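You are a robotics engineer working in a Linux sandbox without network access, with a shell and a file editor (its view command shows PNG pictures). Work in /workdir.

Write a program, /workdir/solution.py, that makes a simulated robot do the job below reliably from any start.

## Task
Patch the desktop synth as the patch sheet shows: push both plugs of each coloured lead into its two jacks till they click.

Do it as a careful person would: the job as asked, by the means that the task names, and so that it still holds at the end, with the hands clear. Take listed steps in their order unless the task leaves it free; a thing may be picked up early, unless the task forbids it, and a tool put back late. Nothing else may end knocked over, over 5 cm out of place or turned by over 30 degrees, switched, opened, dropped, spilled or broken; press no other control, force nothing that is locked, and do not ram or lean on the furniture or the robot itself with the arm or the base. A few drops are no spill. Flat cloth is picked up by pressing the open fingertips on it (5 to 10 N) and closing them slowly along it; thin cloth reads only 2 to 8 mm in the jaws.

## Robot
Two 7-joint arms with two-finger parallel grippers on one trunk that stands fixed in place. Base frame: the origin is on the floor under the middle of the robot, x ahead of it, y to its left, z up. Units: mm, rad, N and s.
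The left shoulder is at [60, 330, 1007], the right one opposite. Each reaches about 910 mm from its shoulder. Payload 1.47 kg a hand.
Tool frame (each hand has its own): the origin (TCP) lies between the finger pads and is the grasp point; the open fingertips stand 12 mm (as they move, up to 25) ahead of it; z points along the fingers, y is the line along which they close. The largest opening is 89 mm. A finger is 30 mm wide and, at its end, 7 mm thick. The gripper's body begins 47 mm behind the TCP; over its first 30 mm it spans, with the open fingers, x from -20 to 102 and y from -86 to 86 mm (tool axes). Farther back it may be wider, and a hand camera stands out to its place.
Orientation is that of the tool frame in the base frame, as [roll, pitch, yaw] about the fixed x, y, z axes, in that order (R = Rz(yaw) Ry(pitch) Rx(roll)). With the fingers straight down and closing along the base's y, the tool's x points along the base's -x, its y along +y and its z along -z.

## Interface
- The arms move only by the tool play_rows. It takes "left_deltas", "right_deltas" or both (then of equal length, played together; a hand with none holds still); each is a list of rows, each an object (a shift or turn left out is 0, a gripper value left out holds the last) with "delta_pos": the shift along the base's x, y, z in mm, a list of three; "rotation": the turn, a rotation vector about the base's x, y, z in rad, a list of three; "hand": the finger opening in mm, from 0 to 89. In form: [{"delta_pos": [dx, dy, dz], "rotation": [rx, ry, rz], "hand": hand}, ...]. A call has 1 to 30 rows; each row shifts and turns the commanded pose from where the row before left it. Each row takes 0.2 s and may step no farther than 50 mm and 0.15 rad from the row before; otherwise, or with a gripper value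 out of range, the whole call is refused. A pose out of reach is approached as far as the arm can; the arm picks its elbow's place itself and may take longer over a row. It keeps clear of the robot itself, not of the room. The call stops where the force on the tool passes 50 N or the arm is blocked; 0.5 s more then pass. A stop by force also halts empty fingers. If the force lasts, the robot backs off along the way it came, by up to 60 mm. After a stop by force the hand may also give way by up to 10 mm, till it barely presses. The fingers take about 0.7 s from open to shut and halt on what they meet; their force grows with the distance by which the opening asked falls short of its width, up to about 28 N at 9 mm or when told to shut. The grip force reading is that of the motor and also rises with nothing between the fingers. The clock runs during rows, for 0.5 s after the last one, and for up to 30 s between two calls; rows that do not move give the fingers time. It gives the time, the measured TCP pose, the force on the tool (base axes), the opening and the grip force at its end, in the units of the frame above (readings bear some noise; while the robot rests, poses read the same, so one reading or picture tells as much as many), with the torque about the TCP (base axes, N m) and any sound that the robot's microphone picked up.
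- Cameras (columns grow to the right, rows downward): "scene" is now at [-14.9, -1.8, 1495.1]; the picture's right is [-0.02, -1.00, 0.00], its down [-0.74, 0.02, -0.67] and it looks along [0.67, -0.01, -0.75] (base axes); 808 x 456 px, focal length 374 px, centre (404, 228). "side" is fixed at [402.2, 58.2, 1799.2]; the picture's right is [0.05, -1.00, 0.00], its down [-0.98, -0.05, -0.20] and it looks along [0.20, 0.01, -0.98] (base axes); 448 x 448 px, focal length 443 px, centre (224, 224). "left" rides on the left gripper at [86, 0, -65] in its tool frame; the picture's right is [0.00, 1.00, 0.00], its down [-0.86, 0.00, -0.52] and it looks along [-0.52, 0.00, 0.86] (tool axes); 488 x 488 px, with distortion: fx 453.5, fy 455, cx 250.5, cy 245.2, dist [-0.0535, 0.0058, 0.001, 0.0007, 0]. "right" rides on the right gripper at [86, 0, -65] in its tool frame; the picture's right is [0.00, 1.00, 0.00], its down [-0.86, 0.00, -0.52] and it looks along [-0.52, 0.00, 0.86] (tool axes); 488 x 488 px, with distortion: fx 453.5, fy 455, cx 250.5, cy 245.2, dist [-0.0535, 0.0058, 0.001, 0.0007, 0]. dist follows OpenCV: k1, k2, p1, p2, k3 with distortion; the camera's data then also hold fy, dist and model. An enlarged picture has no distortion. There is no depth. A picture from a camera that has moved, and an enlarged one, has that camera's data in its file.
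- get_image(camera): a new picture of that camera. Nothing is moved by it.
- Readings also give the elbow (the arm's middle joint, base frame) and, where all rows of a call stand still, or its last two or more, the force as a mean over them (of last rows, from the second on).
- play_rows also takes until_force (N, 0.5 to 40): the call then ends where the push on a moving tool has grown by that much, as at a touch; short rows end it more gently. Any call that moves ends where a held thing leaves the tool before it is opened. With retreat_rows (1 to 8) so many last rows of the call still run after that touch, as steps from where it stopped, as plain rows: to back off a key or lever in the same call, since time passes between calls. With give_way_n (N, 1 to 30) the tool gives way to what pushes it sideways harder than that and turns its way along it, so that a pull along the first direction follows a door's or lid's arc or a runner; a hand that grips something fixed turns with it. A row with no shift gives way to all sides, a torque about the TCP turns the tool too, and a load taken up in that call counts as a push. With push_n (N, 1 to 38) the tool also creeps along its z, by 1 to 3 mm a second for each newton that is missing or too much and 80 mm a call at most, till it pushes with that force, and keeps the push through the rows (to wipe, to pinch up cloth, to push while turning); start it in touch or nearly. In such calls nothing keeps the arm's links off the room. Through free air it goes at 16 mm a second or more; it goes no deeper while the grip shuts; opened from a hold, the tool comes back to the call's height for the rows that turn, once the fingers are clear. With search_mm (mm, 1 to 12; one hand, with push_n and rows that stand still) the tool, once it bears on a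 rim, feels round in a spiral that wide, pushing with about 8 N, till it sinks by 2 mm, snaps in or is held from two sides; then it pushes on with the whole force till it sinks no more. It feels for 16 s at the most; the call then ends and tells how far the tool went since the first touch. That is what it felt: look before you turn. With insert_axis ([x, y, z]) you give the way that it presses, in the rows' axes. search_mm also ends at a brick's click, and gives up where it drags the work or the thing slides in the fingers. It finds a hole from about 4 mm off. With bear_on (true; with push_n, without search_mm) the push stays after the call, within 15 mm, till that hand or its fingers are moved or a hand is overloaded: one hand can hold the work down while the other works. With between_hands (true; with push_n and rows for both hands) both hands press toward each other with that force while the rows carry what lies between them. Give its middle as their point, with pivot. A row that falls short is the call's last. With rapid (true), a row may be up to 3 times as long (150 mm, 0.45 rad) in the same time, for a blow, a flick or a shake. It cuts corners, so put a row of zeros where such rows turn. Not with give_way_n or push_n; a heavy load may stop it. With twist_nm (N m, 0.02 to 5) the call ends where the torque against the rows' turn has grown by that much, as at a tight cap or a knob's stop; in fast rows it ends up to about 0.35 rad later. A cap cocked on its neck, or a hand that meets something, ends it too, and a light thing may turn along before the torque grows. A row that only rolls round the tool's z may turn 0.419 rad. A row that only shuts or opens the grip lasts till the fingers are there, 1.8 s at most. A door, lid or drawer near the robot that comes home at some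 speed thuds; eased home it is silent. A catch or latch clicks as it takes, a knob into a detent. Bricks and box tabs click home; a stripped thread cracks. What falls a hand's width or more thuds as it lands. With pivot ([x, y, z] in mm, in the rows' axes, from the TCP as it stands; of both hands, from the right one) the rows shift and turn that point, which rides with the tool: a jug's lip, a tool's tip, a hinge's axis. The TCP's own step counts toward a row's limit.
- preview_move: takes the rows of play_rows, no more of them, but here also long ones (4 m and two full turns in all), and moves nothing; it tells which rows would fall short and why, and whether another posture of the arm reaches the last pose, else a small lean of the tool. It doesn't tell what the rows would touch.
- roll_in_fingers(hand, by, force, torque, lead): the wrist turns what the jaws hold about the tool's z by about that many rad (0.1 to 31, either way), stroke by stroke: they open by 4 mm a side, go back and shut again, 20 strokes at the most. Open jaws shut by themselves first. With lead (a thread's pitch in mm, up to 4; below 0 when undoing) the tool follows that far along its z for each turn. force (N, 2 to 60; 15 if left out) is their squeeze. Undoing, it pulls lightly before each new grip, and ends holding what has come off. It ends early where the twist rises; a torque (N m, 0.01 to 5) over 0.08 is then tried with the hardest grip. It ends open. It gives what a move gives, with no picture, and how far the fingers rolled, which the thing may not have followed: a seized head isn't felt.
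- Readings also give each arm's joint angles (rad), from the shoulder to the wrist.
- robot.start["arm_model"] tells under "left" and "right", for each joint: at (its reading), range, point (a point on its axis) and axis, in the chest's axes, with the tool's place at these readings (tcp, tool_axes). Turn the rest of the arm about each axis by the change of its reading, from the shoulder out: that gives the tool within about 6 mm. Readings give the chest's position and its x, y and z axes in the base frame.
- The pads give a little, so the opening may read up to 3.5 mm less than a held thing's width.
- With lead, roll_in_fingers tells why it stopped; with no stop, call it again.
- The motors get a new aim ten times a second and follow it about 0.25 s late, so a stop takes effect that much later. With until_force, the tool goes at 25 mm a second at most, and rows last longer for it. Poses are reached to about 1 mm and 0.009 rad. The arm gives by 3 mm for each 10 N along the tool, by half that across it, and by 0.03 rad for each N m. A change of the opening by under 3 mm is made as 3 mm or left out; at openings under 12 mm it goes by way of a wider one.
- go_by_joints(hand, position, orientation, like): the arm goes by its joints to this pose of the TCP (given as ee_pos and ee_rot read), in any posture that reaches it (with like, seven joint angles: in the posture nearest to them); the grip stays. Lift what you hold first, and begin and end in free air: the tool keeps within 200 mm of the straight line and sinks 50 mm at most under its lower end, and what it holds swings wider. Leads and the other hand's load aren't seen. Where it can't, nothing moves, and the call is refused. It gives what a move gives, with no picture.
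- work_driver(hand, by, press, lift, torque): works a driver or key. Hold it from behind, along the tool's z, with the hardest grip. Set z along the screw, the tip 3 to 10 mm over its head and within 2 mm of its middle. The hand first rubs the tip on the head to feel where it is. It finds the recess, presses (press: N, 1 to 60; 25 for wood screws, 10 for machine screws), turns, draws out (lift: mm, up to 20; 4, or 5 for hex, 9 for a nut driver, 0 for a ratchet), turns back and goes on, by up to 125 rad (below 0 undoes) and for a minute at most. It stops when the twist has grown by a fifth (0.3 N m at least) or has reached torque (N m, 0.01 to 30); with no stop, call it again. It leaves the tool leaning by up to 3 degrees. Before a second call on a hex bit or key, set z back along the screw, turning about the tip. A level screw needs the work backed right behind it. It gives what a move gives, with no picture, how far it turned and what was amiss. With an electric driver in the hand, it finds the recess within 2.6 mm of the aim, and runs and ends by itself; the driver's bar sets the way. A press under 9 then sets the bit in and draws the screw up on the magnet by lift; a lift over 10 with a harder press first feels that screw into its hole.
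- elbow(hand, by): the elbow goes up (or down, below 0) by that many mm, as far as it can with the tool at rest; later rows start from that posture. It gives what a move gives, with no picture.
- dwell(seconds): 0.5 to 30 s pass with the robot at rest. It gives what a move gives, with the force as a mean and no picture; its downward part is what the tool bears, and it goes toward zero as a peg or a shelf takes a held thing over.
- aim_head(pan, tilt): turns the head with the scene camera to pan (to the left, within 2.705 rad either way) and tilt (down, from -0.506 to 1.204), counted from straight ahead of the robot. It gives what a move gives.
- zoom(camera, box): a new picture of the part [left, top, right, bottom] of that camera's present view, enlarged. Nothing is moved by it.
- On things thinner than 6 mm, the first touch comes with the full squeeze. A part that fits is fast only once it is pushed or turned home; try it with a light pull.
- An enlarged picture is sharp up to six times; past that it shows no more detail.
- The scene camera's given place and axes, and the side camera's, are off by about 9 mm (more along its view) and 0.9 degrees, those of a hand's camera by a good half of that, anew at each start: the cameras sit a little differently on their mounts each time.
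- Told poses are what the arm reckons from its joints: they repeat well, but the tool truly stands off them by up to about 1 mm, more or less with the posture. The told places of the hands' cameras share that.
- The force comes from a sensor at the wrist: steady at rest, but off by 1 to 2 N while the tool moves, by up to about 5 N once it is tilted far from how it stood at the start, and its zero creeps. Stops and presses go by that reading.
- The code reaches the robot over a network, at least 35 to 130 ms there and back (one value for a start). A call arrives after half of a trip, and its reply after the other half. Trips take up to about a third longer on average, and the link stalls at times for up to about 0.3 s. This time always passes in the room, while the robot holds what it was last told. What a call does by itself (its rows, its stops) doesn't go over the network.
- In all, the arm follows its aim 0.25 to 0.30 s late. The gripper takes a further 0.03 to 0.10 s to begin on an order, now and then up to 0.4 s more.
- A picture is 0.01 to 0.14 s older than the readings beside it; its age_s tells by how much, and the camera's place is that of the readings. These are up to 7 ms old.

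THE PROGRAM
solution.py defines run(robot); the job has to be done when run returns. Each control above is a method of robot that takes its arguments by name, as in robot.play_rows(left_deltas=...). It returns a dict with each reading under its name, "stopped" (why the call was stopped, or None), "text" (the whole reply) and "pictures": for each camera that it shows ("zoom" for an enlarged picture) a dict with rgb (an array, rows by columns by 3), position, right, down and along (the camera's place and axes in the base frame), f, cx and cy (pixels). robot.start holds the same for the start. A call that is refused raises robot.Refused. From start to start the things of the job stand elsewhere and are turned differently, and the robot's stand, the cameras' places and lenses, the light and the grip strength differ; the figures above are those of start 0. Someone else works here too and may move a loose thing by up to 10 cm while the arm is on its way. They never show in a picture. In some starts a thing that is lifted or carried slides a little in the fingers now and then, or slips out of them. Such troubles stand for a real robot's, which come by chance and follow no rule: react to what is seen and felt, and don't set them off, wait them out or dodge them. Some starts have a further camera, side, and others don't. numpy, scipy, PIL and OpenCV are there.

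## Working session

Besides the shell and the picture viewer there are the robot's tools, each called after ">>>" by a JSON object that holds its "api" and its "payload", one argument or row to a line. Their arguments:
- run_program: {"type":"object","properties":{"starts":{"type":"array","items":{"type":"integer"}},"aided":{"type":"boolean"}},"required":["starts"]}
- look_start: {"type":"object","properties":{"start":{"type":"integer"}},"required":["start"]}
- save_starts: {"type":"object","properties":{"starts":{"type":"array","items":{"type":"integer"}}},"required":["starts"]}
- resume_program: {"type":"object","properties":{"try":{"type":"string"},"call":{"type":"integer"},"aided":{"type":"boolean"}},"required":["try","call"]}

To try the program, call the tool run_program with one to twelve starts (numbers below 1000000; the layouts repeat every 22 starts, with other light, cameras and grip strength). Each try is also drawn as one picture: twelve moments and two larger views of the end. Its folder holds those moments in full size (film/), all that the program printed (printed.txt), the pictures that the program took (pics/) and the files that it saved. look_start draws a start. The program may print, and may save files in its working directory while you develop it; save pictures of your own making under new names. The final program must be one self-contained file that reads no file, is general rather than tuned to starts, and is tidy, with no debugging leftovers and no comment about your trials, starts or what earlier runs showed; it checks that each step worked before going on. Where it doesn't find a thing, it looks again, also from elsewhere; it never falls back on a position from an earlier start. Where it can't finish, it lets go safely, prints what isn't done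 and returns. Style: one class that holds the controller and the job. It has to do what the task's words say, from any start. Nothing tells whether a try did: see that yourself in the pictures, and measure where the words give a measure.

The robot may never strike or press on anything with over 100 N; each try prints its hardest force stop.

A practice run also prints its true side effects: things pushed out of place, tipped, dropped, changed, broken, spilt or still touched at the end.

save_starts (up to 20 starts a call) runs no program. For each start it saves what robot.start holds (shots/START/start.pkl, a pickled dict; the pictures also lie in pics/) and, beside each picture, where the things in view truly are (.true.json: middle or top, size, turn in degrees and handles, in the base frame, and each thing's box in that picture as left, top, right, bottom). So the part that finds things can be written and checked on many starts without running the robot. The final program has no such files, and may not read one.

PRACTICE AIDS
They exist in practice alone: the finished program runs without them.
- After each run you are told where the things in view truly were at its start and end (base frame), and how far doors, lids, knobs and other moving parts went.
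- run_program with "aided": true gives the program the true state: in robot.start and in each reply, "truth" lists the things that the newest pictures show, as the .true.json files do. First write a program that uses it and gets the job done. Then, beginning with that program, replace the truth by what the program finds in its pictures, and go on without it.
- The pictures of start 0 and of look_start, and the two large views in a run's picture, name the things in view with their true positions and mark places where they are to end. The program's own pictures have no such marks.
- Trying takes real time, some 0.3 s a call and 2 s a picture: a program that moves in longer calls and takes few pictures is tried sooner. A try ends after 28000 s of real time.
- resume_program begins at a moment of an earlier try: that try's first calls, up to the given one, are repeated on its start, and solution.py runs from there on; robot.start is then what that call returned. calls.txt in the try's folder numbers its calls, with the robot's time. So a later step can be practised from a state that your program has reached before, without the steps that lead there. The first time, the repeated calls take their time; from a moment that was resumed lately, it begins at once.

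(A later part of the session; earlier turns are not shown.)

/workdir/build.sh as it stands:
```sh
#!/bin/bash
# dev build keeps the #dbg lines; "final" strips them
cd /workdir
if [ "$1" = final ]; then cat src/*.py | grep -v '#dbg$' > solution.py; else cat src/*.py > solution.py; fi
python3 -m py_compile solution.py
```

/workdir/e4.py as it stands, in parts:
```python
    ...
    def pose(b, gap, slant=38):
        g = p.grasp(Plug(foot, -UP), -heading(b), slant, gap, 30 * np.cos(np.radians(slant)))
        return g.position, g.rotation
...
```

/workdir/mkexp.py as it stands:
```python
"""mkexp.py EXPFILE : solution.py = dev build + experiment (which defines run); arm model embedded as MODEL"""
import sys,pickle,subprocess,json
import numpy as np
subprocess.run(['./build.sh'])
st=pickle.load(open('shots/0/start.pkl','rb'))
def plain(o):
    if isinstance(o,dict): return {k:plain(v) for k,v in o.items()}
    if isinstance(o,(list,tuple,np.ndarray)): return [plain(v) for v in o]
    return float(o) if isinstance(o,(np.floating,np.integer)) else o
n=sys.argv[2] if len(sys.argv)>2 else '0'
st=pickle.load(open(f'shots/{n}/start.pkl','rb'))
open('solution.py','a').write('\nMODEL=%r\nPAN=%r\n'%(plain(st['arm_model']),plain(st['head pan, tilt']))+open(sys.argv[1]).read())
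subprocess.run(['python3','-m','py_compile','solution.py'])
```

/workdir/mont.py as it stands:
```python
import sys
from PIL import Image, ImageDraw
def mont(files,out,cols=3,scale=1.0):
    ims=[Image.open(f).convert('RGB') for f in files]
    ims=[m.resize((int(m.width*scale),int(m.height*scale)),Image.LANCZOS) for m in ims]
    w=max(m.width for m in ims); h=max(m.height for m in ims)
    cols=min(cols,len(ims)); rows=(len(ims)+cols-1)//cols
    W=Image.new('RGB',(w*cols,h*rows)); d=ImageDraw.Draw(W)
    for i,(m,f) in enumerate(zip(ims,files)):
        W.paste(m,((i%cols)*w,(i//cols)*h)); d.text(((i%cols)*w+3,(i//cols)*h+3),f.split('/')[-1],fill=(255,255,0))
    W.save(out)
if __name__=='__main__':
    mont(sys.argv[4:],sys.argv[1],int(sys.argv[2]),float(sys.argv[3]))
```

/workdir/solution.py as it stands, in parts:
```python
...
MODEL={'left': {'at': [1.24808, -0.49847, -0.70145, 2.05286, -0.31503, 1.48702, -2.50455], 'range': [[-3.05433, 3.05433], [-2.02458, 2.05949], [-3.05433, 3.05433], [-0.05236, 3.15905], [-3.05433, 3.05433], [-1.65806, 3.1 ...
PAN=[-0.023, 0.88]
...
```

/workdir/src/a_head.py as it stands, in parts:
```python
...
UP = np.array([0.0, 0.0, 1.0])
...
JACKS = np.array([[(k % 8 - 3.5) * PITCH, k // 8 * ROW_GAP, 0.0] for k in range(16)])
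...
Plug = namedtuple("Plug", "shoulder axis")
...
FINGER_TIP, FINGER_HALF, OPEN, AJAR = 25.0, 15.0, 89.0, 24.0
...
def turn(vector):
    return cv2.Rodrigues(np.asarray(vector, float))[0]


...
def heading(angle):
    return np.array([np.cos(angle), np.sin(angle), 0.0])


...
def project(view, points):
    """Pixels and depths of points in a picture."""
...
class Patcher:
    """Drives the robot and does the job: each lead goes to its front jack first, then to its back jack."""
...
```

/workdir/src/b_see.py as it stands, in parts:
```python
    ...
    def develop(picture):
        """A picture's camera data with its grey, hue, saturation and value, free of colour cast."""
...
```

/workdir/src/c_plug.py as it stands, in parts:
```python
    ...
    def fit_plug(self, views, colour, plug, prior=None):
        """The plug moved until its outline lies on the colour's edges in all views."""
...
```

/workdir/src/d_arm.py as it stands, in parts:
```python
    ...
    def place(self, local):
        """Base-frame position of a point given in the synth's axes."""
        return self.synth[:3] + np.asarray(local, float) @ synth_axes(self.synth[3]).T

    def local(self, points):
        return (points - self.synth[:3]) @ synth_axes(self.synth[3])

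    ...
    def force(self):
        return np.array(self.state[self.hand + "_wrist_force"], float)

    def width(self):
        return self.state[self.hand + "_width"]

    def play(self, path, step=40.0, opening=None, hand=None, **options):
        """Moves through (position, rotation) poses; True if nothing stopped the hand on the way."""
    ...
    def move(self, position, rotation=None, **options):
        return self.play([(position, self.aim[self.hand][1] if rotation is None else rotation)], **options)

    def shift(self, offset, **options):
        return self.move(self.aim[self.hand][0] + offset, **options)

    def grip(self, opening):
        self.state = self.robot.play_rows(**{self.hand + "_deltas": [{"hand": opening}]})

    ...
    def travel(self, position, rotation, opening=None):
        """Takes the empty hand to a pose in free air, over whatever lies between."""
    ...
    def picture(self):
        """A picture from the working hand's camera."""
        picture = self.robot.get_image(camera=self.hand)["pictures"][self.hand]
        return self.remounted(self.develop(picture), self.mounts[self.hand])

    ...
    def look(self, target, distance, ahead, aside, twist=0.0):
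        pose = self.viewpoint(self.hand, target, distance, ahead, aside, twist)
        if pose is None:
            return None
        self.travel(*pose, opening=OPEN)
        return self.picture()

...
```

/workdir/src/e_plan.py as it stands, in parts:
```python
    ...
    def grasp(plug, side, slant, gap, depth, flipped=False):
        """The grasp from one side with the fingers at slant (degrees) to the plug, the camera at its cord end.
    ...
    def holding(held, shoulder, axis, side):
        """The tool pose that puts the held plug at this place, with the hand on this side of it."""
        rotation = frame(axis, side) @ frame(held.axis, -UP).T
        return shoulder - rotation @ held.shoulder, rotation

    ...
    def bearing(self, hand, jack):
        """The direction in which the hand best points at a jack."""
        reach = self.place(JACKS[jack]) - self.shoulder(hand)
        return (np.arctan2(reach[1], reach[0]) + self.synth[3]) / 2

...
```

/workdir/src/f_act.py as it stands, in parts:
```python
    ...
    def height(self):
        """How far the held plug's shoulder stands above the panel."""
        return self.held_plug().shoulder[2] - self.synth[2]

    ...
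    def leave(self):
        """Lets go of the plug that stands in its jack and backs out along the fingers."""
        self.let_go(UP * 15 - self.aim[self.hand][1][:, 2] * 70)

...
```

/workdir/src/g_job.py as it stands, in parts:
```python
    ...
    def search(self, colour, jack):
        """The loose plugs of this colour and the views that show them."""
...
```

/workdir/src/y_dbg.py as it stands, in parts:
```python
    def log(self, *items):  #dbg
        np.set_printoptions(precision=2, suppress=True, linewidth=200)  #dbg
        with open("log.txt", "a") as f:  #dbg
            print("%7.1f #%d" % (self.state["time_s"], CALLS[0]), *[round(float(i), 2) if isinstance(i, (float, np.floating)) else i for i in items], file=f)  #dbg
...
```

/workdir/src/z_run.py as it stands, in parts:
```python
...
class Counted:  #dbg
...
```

>>> {"api": "resume_program", "payload": {
  "try": "013_start3",
  "call": 668
}}

```text
start 3: the program ran to its end; ended at 1144 s after 112 calls; force stops 0; side effects: none; picture: runs/018_start3/film.png
truly, at the start (base frame, mm): red patch lead middle [716.0, -234.0, 733.0]; red patch plug middle [628.0, -213.0, 737.0], turned -69.0 degrees; red patch plug middle [628.0, -256.0, 737.0], turned -63.0 degrees; orange patch lead middle [750.0, 321.0, 735.0]; orange patch plug middle [679.0, 377.0, 737.0], turned 64.0 degrees; orange patch plug middle [661.0, 337.0, 737.0], turned 83.0 degrees; yellow patch lead middle [577.0, -244.0, 733.0]; yellow patch plug middle [593.0, -153.0, 737.0], turned -162.0 degrees; yellow patch plug middle [550.0, -161.0, 737.0], turned -113.0 degrees; green patch lead middle [517.0, 302.0, 733.0]; green patch plug middle [536.0, 213.0, 737.0], turned 42.0 degrees; green patch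 plug middle [575.0, 233.0, 737.0], turned -169.0 degrees; blue patch lead middle [738.0, 272.0, 736.0]; blue patch plug middle [650.0, 293.0, 737.0], turned 90.0 degrees; blue patch plug middle [650.0, 249.0, 737.0], turned 91.0 degrees; purple patch lead middle [539.0, -11.0, 733.0]
truly, at the end (base frame, mm): red patch lead middle [720.0, 108.0, 822.0]; red patch plug middle [714.0, 162.0, 793.0], turned 152.0 degrees; red patch plug middle [665.0, 78.0, 793.0], turned -166.0 degrees; orange patch lead middle [710.0, 138.0, 819.0]; orange patch plug middle [664.0, 162.0, 793.0], turned 5.0 degrees; orange patch plug middle [714.0, 120.0, 793.0], turned 20.0 degrees; yellow patch lead middle [624.0, 119.0, 794.0]; yellow patch plug middle [664.0, 120.0, 794.0], turned -171.0 degrees; yellow patch plug middle [618.0, 78.0, 738.0], turned -12.0 degrees; green patch lead middle [722.0, -53.0, 829.0]; green patch plug middle [716.0, -6.0, 793.0], turned 157.0 degrees; green patch plug middle [666.0, -48.0, 793.0], turned 160.0 degrees; blue patch lead middle [720.0, -17.0, 838.0]; blue patch plug middle [665.0, 36.0, 793.0], turned 157.0 degrees; blue patch plug middle [716.0, -90.0, 795.0], turned -180.0 degrees; purple patch lead middle [680.0, -96.0, 818.0]
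pink [-30. -20. -10.   0.  10.  50.]
[-0.2  0.2  1.5] [-0.26 -0.71  0.44]
[-1.3  2.   0.9] None 
[-1.8  0.   2.5] None 
[0.7 1.5 0.3] None 
click False -3.0265199037326056
open [-0.9  0.3 -0.1]
leave True [-0.5 -0.1  0.1]
leave True [-0.9  0.1  0.1]
leave True [-0.7  0.3  0.3]
leave True [-0.8  0.   0. ]
leave True [-0.7  0.  -0.2]
lift True
pink 0.9261393229166668 [-0.13 -6.07  0.94]
orange [-50. -10.   0.  10.  20.  30.  40.  50.]
[0.  0.1 0.2] [0.02 0.7  0.13]
[0.2 3.4 2.3] None 
[-0.4 -2.2  2.2] None 
[0.1 0.2 0.1] None 
click True -5.035894232166697
open [-1.9 -0.3  3.4]
leave True [ 0.6 -0.7 -1.6]
leave True [ 1.3 -0.9 -0.9]
leave True [ 0.3 -0.4 -0.5]
leave True [ 0.5 -0.3 -0.5]
leave True [-0.2  0.2 -0.2]
lift True
orange 0.9617024739583333 [ 1.58 -1.39 -1.  ]
```

```bash
cd /workdir && sed -n '/found pink/,/found orange/p' runs/018_start3/log.txt | sed 's/array//g; s/  */ /g; s/ q \[.*\]  *\[\]//' | grep -v "press" | cut -c1-120 | head -36; python3 mont.py v/a.png 4 0.75 $(ls runs/018_start3/pics/*_right.png | sort -V | tail -12)
```

```text
 1007.7 #5 found pink [(1.0, ([ 95.8, -84.4, -38.9]), ([-0.7 , 0.29, -0.65])), (0.93, ([105.4, -0.1, 1.7]), ([-0.01, 0.0
 1009.6 #6 . r 0 joints off [-0.09 0.28 -0.54] F [-3.1, 0.5, -0.1]
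 1010.8 #7 . r 3 {} off [ 0.11 -0.12 0.06] F [-3.1, 0.6, 0.3]
 1013.1 #8 . r 8 {} off [-0.16 -0.61 0.64] F [-3.1, 0.5, 0.1]
 1015.6 #10 . r 4 {} off [-0.26 -0.71 0.44] F [-3.1, 0.6, 1.7]
 1018.1 #12 . r 8 {} off [0.24 0.31 0.54] F [-4.2, 2.4, 1.1]
 1022.0 #14 . r 15 {} off [-0.96 -0.16 2.44] F [-4.7, 0.4, 2.7]
 1024.2 #16 . r 7 {} off [0.14 0.19 0.24] F [-2.2, 1.9, 0.5]
 1024.2 #17 pushing 60 6
 1025.4 #18 . r 2 {} off [-0.26 -0.21 0.14] F [-3.2, 0.7, -0.2]
 1026.9 #19 . r 4 {} off [-0.36 -0.87 1.09] F [-3.7, 0.1, 0.1]
 1028.8 #21 . r 1 {} off [-0.46 -0.18 3.59] F [-5.4, 1.8, 5.2]
 1029.7 #22 . r 1 {} off [ 0.05 -0.69 6.59] F [-7.5, 1.2, 9.8]
 1030.5 #23 . r 1 {} off [ 0.99 -1.02 9.49] F [-7.5, -0.1, 14.0]
 1031.4 #24 . r 1 {} off [ 1.73 -0.96 12.29] F [-6.5, -0.4, 17.5]
 1032.2 #25 . r 1 {} off [ 2.57 -0.91 15.09] F [-5.5, 0.6, 20.6]
 1033.1 #26 . r 1 {} off [ 3.31 -0.86 17.59] F [-7.4, -0.4, 25.5]
 1034.0 #27 . r 1 {} off [ 4.32 -0.61 20.19] F [-6.2, -0.4, 28.7]
 1034.8 #28 . r 1 {} off [ 5.27 -0.66 23.09] F [-5.9, 0.0, 31.2]
 1035.7 #29 . r 1 {} off [ 6.33 -0.93 25.69] F [-6.0, 0.0, 33.9]
 1036.6 #30 . r 1 {} off [ 6.92 -0.5 25.59] F [-3.9, 0.1, 34.1]
 1037.4 #31 . r 1 {} off [ 7.18 -0.5 26.19] F [-2.4, 0.1, 34.4]
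 1039.1 #32 . r 5 {} off [ 0. -0.2 0.2] F [-3.7, 1.4, 1.6]
 1041.9 #36 . r 4 {'until_force': 4} off [-0.38 -0.23 0.08] F [-3.4, 0.3, 0.3]
 1043.4 #37 . r 4 {'until_force': 4} off [-0.96 -0.46 0.47] F [-3.8, 0.5, 0.3]
 1044.8 #38 . r 4 {'until_force': 4} off [-0.55 -0.19 0.45] F [-3.6, 0.7, 0.5]
 1046.3 #39 . r 4 {'until_force': 4} off [-0.33 -0.21 0.03] F [-3.7, 0.4, 0.2]
 1047.8 #40 . r 4 {'until_force': 4} off [-0.71 0.36 0.71] F [-3.6, 0.4, 0.0]
 1050.4 #42 . r 9 {'until_force': 4} off [-0.91 0.26 0.21] F [-3.8, 0.5, 0.1]
 1052.8 #44 . r 0 joints off [-0.3 -0.44 -0.14] F [-4.3, 0.9, 0.3]
 1054.5 #45 . r 3 {} off [-0.3 -0.44 -0.24] F [-4.2, 0.6, 0.5]
 1055.7 #47 . r 2 {} off [-0.3 -0.34 0.16] F [-4.2, 0.8, 0.2]
 1058.7 #48 . r 0 joints off [0.2 0.49 0.34] F [-4.1, 1.4, 0.2]
 1060.7 #49 . r 7 {} off [-0. -0.21 -0.56] F [-3.9, 1.4, 0.1]
 1062.0 #51 . r 2 {} off [-0. -0.41 -0.16] F [-3.8, 1.0, 0.2]
 1064.7 #52 . r 0 joints off [-0.15 0.51 0.02] F [-3.9, 0.4, 0.6]
```

View /workdir/v/a.png

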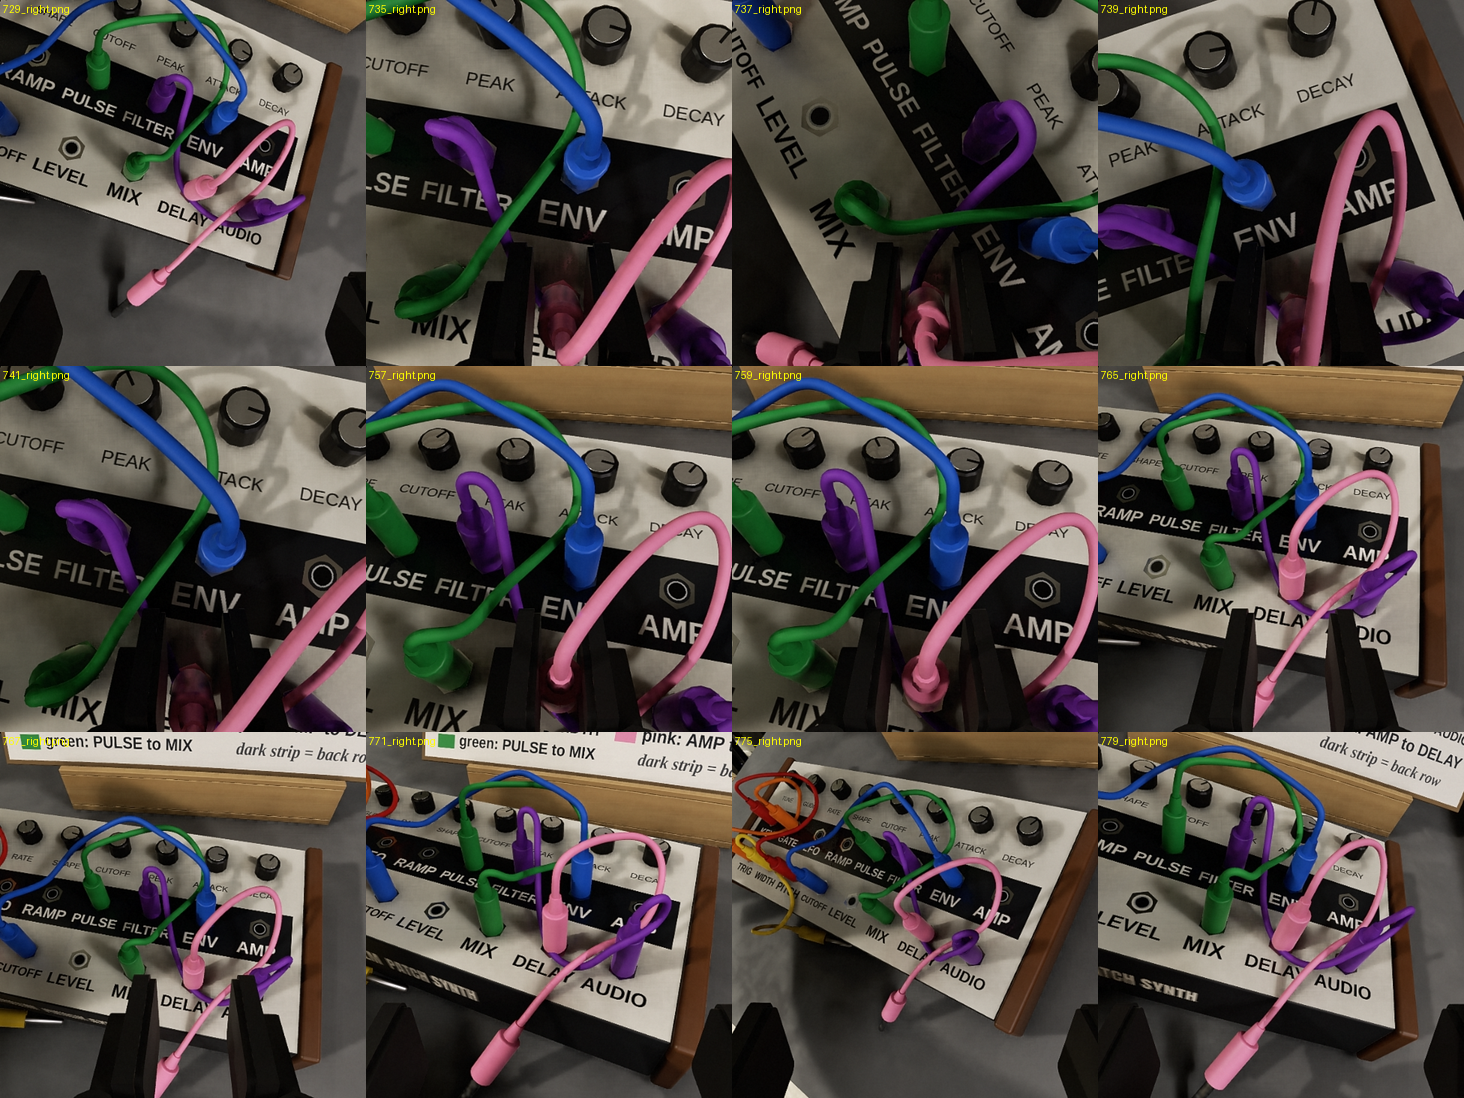

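```bash
cd /workdir && cat > e5.py <<'EOF'
def run(robot):
    robot = Counted(robot)
    robot.start = dict(robot.start, arm_model=MODEL); robot.start.setdefault("head pan, tilt", PAN)
    p = Patcher(robot); p.hand = "right"; jack = 6
    p.synth = np.array([669.48, 15.17, 788.92, 0.035]); p.synth_by_hand = {"right": p.synth}
    p.mounts["right"] = np.array([-0.78, -3.57, 3.08, -0.002, -0.008, 0])
    p.seated = set(range(16)) - {4, 11, 6, 15, 10}
    foot = p.place(JACKS[jack]); b = p.bearing("right", jack); slant = 65
    g = p.grasp(Plug(foot + UP * 2, -UP), -heading(b), slant, 32, 30 * np.cos(np.radians(slant)) + 2)
    p.travel(g.position - g.rotation[:, 2] * 60, g.rotation, opening=AJAR)
    p.move(g.position, g.rotation, step=8); rest = p.force(); p.grip(0); p.held = g.held
    print("width", p.width()); p.picture()
    def show(t):
        print(t, round(p.height(), 2), (p.force() - rest).round(1), p.width(), p.heard, p.state["stopped"])
    for _ in range(24):
        load = p.force() - rest
        if load[2] > 44 or "snap" in p.heard or p.height() < -9: break
        p.shift(np.append(np.clip(load[:2] * 0.3, -2, 2), -2.5)); show("down")
    p.picture()
    if "snap" not in p.heard:
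        for a in (0.25, -0.5, 0.5, -0.25):
            pos, rot = p.aim[p.hand]; sh = pos + rot @ p.held.shoulder
            path = [(sh - turn(UP * a * t) @ rot @ p.held.shoulder, turn(UP * a * t) @ rot) for t in np.linspace(0, 1, 5)[1:]]
            p.play(path); show("twist")
            if "snap" in p.heard: break
    p.move(*p.pose(p.hand), step=6); p.leave()
    views = [p.look(foot + UP * 15, 200, a, s) for a, s in ((42, 0), (35, 25), (35, -25))]
    s, plug = p.fit_plug([v for v in views if v], "pink", Plug(foot, -UP)); print(s, p.local(plug.shoulder) - JACKS[jack])
EOF
python3 mkexp.py e5.py 3
```

```text
(no output)
```

>>> {"api": "resume_program", "payload": {
  "try": "013_start3",
  "call": 668
}}

```text
start 3: the program ran to its end; ended at 1039 s after 30 calls; force stops 0; side effects: none; picture: runs/019_start3/film.png
truly, at the start (base frame, mm): red patch lead middle [716.0, -234.0, 733.0]; red patch plug middle [628.0, -213.0, 737.0], turned -69.0 degrees; red patch plug middle [628.0, -256.0, 737.0], turned -63.0 degrees; orange patch lead middle [750.0, 321.0, 735.0]; orange patch plug middle [679.0, 377.0, 737.0], turned 64.0 degrees; orange patch plug middle [661.0, 337.0, 737.0], turned 83.0 degrees; yellow patch lead middle [577.0, -244.0, 733.0]; yellow patch plug middle [593.0, -153.0, 737.0], turned -162.0 degrees; yellow patch plug middle [550.0, -161.0, 737.0], turned -113.0 degrees; green patch lead middle [517.0, 302.0, 733.0]; green patch plug middle [536.0, 213.0, 737.0], turned 42.0 degrees; green patch plug middle [575.0, 233.0, 737.0], turned -169.0 degrees; blue patch lead middle [738.0, 272.0, 736.0]; blue patch plug middle [650.0, 293.0, 737.0], turned 90.0 degrees; blue patch plug middle [650.0, 249.0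, 737.0], turned 91.0 degrees; purple patch lead middle [539.0, -11.0, 733.0]
truly, at the end (base frame, mm): red patch lead middle [721.0, 107.0, 829.0]; red patch plug middle [714.0, 163.0, 793.0], turned 153.0 degrees; red patch plug middle [667.0, 77.0, 793.0], turned -165.0 degrees; orange patch lead middle [710.0, 130.0, 822.0]; orange patch plug middle [664.0, 161.0, 793.0], turned 7.0 degrees; orange patch plug middle [716.0, 121.0, 797.0], turned 22.0 degrees; yellow patch lead middle [635.0, 85.0, 797.0]; yellow patch plug middle [665.0, 119.0, 794.0], turned -168.0 degrees; yellow patch plug middle [622.0, 43.0, 745.0], turned 15.0 degrees; green patch lead middle [726.0, -52.0, 828.0]; green patch plug middle [720.0, -5.0, 793.0], turned 159.0 degrees; green patch plug middle [671.0, -49.0, 793.0], turned 161.0 degrees; blue patch lead middle [725.0, -16.0, 838.0]; blue patch plug middle [668.0, 35.0, 793.0], turned 159.0 degrees; blue patch plug middle [722.0, -89.0, 795.0], turned -179.0 degrees; purple patch lead middle [684.0, -96.0, 819.0]
width 7.8
down 2.27 [-1.8 -2.   4.5] 7.8  None
down 2.24 [-0.2 -0.9  6.6] 7.8  None
down 2.23 [-1.8 -1.4 10.5] 7.8  None
down 2.28 [-3.4 -1.8 13.6] 7.8  None
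down 2.29 [-2.6 -1.3 16.5] 7.8  None
down 2.27 [-1.3 -1.1 18.4] 7.8  None
down 2.25 [-3.1 -1.8 22.4] 7.8  None
down 2.15 [-1.6 -1.  24.3] 7.8  None
down 1.84 [-2.2 -0.9 26.2] 7.8  None
down -0.51 [ 0.2 -0.9 26.8] 8.1 heard: snap None
0.9661458333333334 [ 0.52 -0.23  1.99]
```

```bash
cd /workdir && cat > e6.py <<'EOF'
def run(robot):
    robot = Counted(robot)
    robot.start = dict(robot.start, arm_model=MODEL); robot.start.setdefault("head pan, tilt", PAN)
    p = Patcher(robot); p.hand = "right"; jack = 6
    p.synth = np.array([669.48, 15.17, 788.92, 0.035]); p.synth_by_hand = {"right": p.synth}
    p.mounts["right"] = np.array([-0.78, -3.57, 3.08, -0.002, -0.008, 0])
    p.seated = set(range(16)) - {4, 11, 6, 15, 10}
    p.hand = "left"; p.look(p.place([105, 0, 10]), 330, 28, 0); 
    p.hand = "right"
    def snap():
        v = p.develop(robot.get_image(camera="left")["pictures"]["left"])
        c = project(v, p.place([105, 5, 15]))[0]
        robot.zoom(camera="left", box=[int(c[0] - 75), int(c[1] - 75), int(c[0] + 75), int(c[1] + 75)])
    foot = p.place(JACKS[jack]); b = p.bearing("right", jack)
    g = p.grasp(Plug(foot + UP * 2, -UP), -heading(b), 65, 5, 15)
    p.travel(g.position - g.rotation[:, 2] * 60, g.rotation, opening=AJAR)
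    p.move(g.position, g.rotation, step=8); rest = p.force(); p.grip(0); p.held = g.held; snap()
    for _ in range(25):
        load = p.force() - rest
        if p.height() > 33 or load[2] < -30: break
        p.shift(np.append(np.clip(load[:2] * 0.3, -2, 2), 3.5)); print("up", round(p.height(), 1), (p.force() - rest).round(1), p.heard)
    snap()
    def go(u, v, h): p.move(*p.holding(p.held, p.place(JACKS[jack] + [u, v, h]), -UP, -heading(b)), step=6)
    go(0, 0, 31.5); go(-14, -24, 31.5); snap(); go(0, 0, 31.5); snap()
    go(-22, -22, 31.5); go(0, -35, 31.5); go(20, -22, 31.5); snap(); go(0, 0, 31.5); snap()
    go(0, 0, 60); snap()
EOF
python3 mkexp.py e6.py 3
```

```text
(no output)
```

>>> {"api": "resume_program", "payload": {
  "try": "013_start3",
  "call": 668
}}

```text
start 3: the program ran to its end; ended at 1038 s after 39 calls; force stops 0; side effects: ws pink lead a is still touched; picture: runs/020_start3/film.png
truly, at the start (base frame, mm): red patch lead middle [716.0, -234.0, 733.0]; red patch plug middle [628.0, -213.0, 737.0], turned -69.0 degrees; red patch plug middle [628.0, -256.0, 737.0], turned -63.0 degrees; orange patch lead middle [750.0, 321.0, 735.0]; orange patch plug middle [679.0, 377.0, 737.0], turned 64.0 degrees; orange patch plug middle [661.0, 337.0, 737.0], turned 83.0 degrees; yellow patch lead middle [577.0, -244.0, 733.0]; yellow patch plug middle [593.0, -153.0, 737.0], turned -162.0 degrees; yellow patch plug middle [550.0, -161.0, 737.0], turned -113.0 degrees; green patch lead middle [517.0, 302.0, 733.0]; green patch plug middle [536.0, 213.0, 737.0], turned 42.0 degrees; green patch plug middle [575.0, 233.0, 737.0], turned -169.0 degrees; blue patch lead middle [738.0, 272.0, 736.0]; blue patch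 plug middle [650.0, 293.0, 737.0], turned 90.0 degrees; blue patch plug middle [650.0, 249.0, 737.0], turned 91.0 degrees; purple patch lead middle [539.0, -11.0, 733.0]
truly, at the end (base frame, mm): red patch lead middle [721.0, 107.0, 829.0]; red patch plug middle [714.0, 163.0, 793.0], turned 153.0 degrees; red patch plug middle [667.0, 77.0, 793.0], turned -165.0 degrees; orange patch lead middle [710.0, 130.0, 822.0]; orange patch plug middle [664.0, 161.0, 793.0], turned 7.0 degrees; orange patch plug middle [716.0, 121.0, 797.0], turned 22.0 degrees; yellow patch lead middle [636.0, 85.0, 797.0]; yellow patch plug middle [666.0, 119.0, 794.0], turned -168.0 degrees; yellow patch plug middle [622.0, 43.0, 745.0], turned 15.0 degrees; green patch lead middle [727.0, -51.0, 828.0]; green patch plug middle [720.0, -5.0, 793.0], turned 159.0 degrees; green patch plug middle [671.0, -49.0, 793.0], turned 162.0 degrees; blue patch lead middle [725.0, -16.0, 838.0]; blue patch plug middle [669.0, 35.0, 793.0], turned 159.0 degrees; blue patch plug middle [723.0, -89.0, 795.0], turned -179.0 degrees; purple patch lead middle [682.0, -93.0, 823.0]
up 1.9 [ 2.7 -0.5 -3.8] 
up 2.3 [ 5.   0.2 -8.5] 
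up 2.8 [  0.3  -0.1 -15.7] 
up 16.3 [-3.9 -0.7 -7.5] 
up 24.0 [2.2 0.7 1.1] 
up 24.4 [ 3.5  0.7 -1.1] 
up 27.0 [ 1.7 -0.2  0.4] 
up 29.7 [ 0.2  0.  -0.3] 
up 32.9 [-0.2  0.  -0.4] 
up 36.7 [ 0.2  0.  -0.5]
```

```bash
cd /workdir && python3 mont.py v/a.png 4 0.75 $(ls runs/020_start3/pics/*_zoom.png | sort -V | tail -7)
```

```text
(no output)
```

View /workdir/v/a.png

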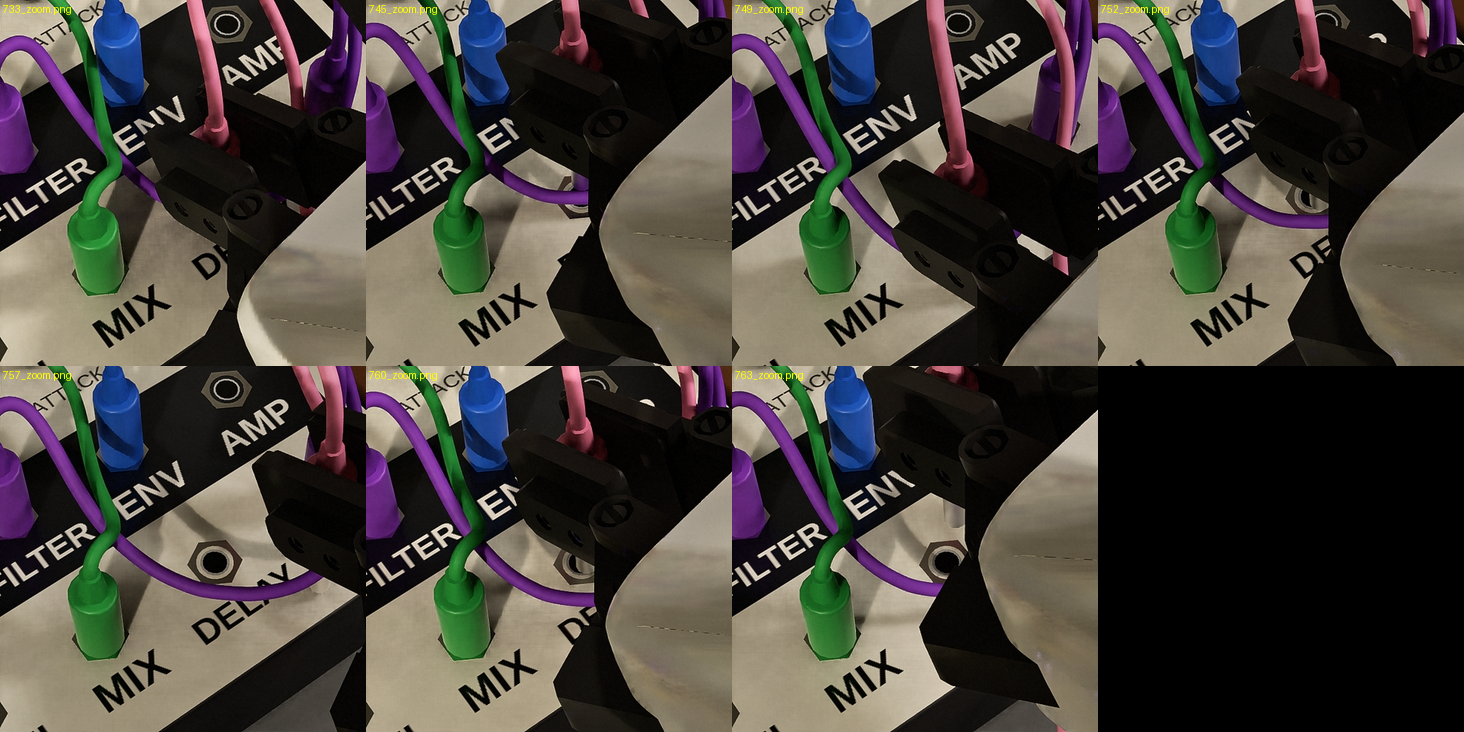

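```bash
cd /workdir && tail -14 runs/019_start3/log.txt | sed 's/array//g; s/  */ /g; s/ q \[[^]]*\]//' | cut -c1-120 | head -6; python3 - <<'EOF'
import re,glob
for d in sorted(glob.glob('runs/013_start*')):
    L=open(d+'/log.txt').read().split('\n');o=[]
    for i,l in enumerate(L):
        if '====' in l: n=''.join(l.split()[3:5]); n=n[:2]+re.sub('[a-z]','',n)
        if ' press ' in l and 'snap' in l:
            m=re.search(r'off \[([^]]*)\] F \[([^]]*)\]',L[i+1]); o.append('%s:%.1f/%s'%(n,float(m[1].split()[2]),m[2].split()[2]))
    print(d[-7:],' '.join(o))
EOF
python3 - <<'EOF'
from PIL import Image
import glob
F=sorted(glob.glob('/workdir/runs/019_start3/pics/*_right.png'),key=lambda f:int(f.split('/')[-1].split('_')[0]))[-3:]
W=Image.new('RGB',(1500,500))
for i,f in enumerate(F): W.paste(Image.open(f).crop((170,180,320,330)).resize((500,500),Image.BICUBIC),(i*500,0))
W.save('/workdir/v/a.png')
EOF
```

```text
 1015.8 #12 . r 1 {} off [ 3.45 2.49 17.22] F [-6.7, -1.2, 22.8] []
 1016.6 #13 . r 1 {} off [ 4.08 3.13 19.52] F [-5.2, -0.4, 24.7] []
 1017.5 #14 . r 1 {} off [ 4.56 3.43 21.62] F [-5.8, -0.3, 26.6] []
 1018.4 #15 NOTE r 1 {} off [ 5.82 3.3 21.72] F [-3.4, -0.3, 27.2] ['heard: snap']
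 1020.0 #17 . r 4 {} off [0. 0.1 0. ] F [-5.2, -0.9, 2.0] []
 1022.9 #19 . r 6 {} off [ 0.21 -0.03 -0.06] F [-4.0, 0.5, 0.0] []
_start0 gr5:-0.1/2.4 gr12:0.0/0.7 ye1:-0.1/0.1 ye10:-0.1/0.5 pu7:0.1/0.4 pu13:0.0/0.4 pi6:-0.3/0.5 pi15:-0.1/-0.3 re2:0.0/-0.3 re8:-0.1/0.5 bl3:0.0/1.4 bl14:0.0/0.7 or0:-0.1/1.7 or9:0.0/1.4
_start1 gr5:-0.1/3.7 gr12:0.1/3.8 pu7:0.0/3.3 pu13:0.0/3.2 ye1:0.1/4.2 ye10:0.0/3.2 or0:-0.1/4.3 or9:-0.1/2.8 re2:-0.1/3.6 re8:0.0/0.9 bl3:0.0/4.0 bl14:-0.1/2.3 pi6:0.0/2.5 pi15:-0.1/4.4
start14 pu7:-0.2/-0.6 pu13:-0.1/0.9 ye1:-0.2/0.5 ye10:0.1/0.0 gr5:0.1/1.2 gr12:-1.0/0.3 re2:-0.1/-0.1 re8:0.0/-0.2 pi6:0.0/0.4 pi15:0.0/0.5 bl3:0.0/1.2
_start2 ye1:-0.1/0.5 ye10:-0.1/1.7 gr5:0.0/-0.7 gr12:0.0/1.2 pu7:0.6/2.6 pu13:-0.1/1.3 bl3:-0.2/1.9 bl14:0.0/0.6 re2:-0.3/-4.3 re8:0.0/0.8 pi6:0.0/0.5 pi15:1.0/2.0
_start3 pu7:-0.1/0.2 pu13:0.0/1.2 gr5:-0.1/0.9 gr12:0.1/1.2 re2:-0.1/1.5 re8:-0.1/-4.6 bl3:-0.1/0.7 bl14:-0.1/-0.3 ye1:-0.1/1.5 or0:0.0/0.8 or9:-0.1/-0.3
_start9 ye1:-0.3/11.0 ye10:0.0/-0.3 pu7:0.0/0.8 pu13:0.0/0.6 pi6:-0.1/1.0 pi15:-0.1/2.6 bl14:0.0/0.8 re2:0.0/0.3 re8:0.1/-0.1
```

View /workdir/v/a.png

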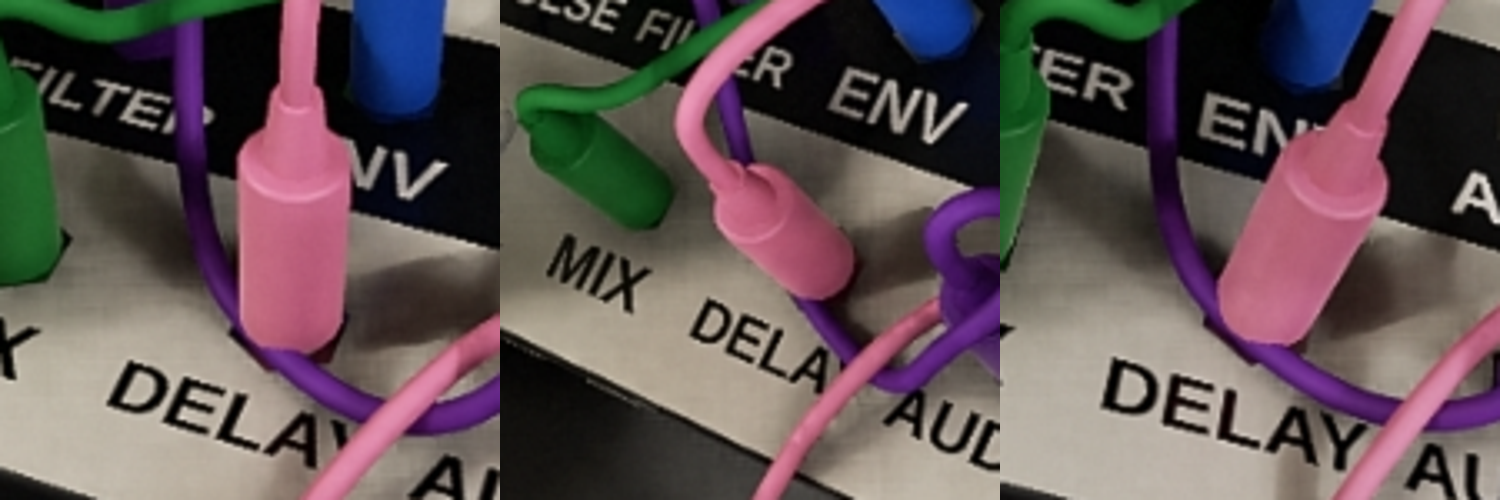

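```bash
cd /workdir && grep -h "REFUSED" runs/013_start*/log.txt | sed 's/  */ /g' | cut -c1-140 | head -20; grep -h "NOTE" runs/013_start*/log.txt | grep -v "heard: snap'\]$" | sed 's/.*q \[\([^]]*\)\]/\1/; s/  */ /g' | cut -c1-210 | awk 'NR%3==1' | head -24; python3 - <<'EOF'
import pickle,numpy as np
s=pickle.load(open('shots/9/start.pkl','rb')); print(np.round(s['arm_model']['left']['range'],2).tolist(), s['head pan, tilt'])
import json,glob
for n in range(22):
    t=json.load(open(glob.glob(f'shots/{n}/pics/*scene.true.json')[0])); t=t if isinstance(t,list) else t.get('things',t)
    sy=[x for x in t if 'synth' in x['name'] and 'sheet' not in x['name']][:1]
    print(n,[(x['centre'][:2],x.get('yaw')) for x in sy],end=' | ')
EOF
```

```text
 640.7 #456 REFUSED [ 0.58 0.23 -0.41 2.19 -0.78 0.01 0.92] [-0.59 -0.36 -0. 2.03 -0. 1.47 -0. ]
 1129.6 #847 REFUSED [ 0. -0.18 0.22 2.49 1.01 0.34 -0.9 ] [-0.98 0.18 0.9 2.62 -0.78 -0.69 0.44]
 1148.7 #859 REFUSED [-1.11 -0.23 -0.04 1.51 -0.01 1.85 0.01] [ 1.98 0.4 0.7 2.84 -0.01 1.48 -2.78]
 1302.7 #957 REFUSED [ 0.62 0.05 -0.22 2.47 -1.83 0.34 1.77] [ 2.78 -0.58 0.23 2.85 0.51 2.33 -2.78]
 0.98 0.97 -0.63 1.51 -0.92 -0.14 1.48 stopped in row 1 (left hand): the arm was blocked; the commanded pose is now the measured []
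 0.15 -2.02 0.41 3.12 -0.23 1.66 0.99 ["left hand out of reach, approached as far as the arm can: row 5 (row 5: the arm would meet the robot's body; short by 6.0 mm and 0.0 rad)"]
-2.82 -0.3 3.05 2.7 -2.43 1.25 3.07 ['left hand out of reach, approached as far as the arm can: row 1 (row 1: joint 3, 7 at its end (1 is at the shoulder); short by 5.0 mm and 0.017 rad)']
[[-3.05, 3.05], [-2.02, 2.06], [-3.05, 3.05], [-0.05, 3.16], [-3.05, 3.05], [-1.66, 3.11], [-3.05, 3.05]] [0.56, 0.801]
0 [] | 1 [] | 2 [] | 3 [] | 4 [] | 5 [] | 6 [] | 7 [] | 8 [] | 9 [] | 10 [] | 11 [] | 12 [] | 13 [] | 14 [] | 15 [] | 16 [] | 17 [] | 18 [] | 19 [] | 20 [] | 21 [] | 
```

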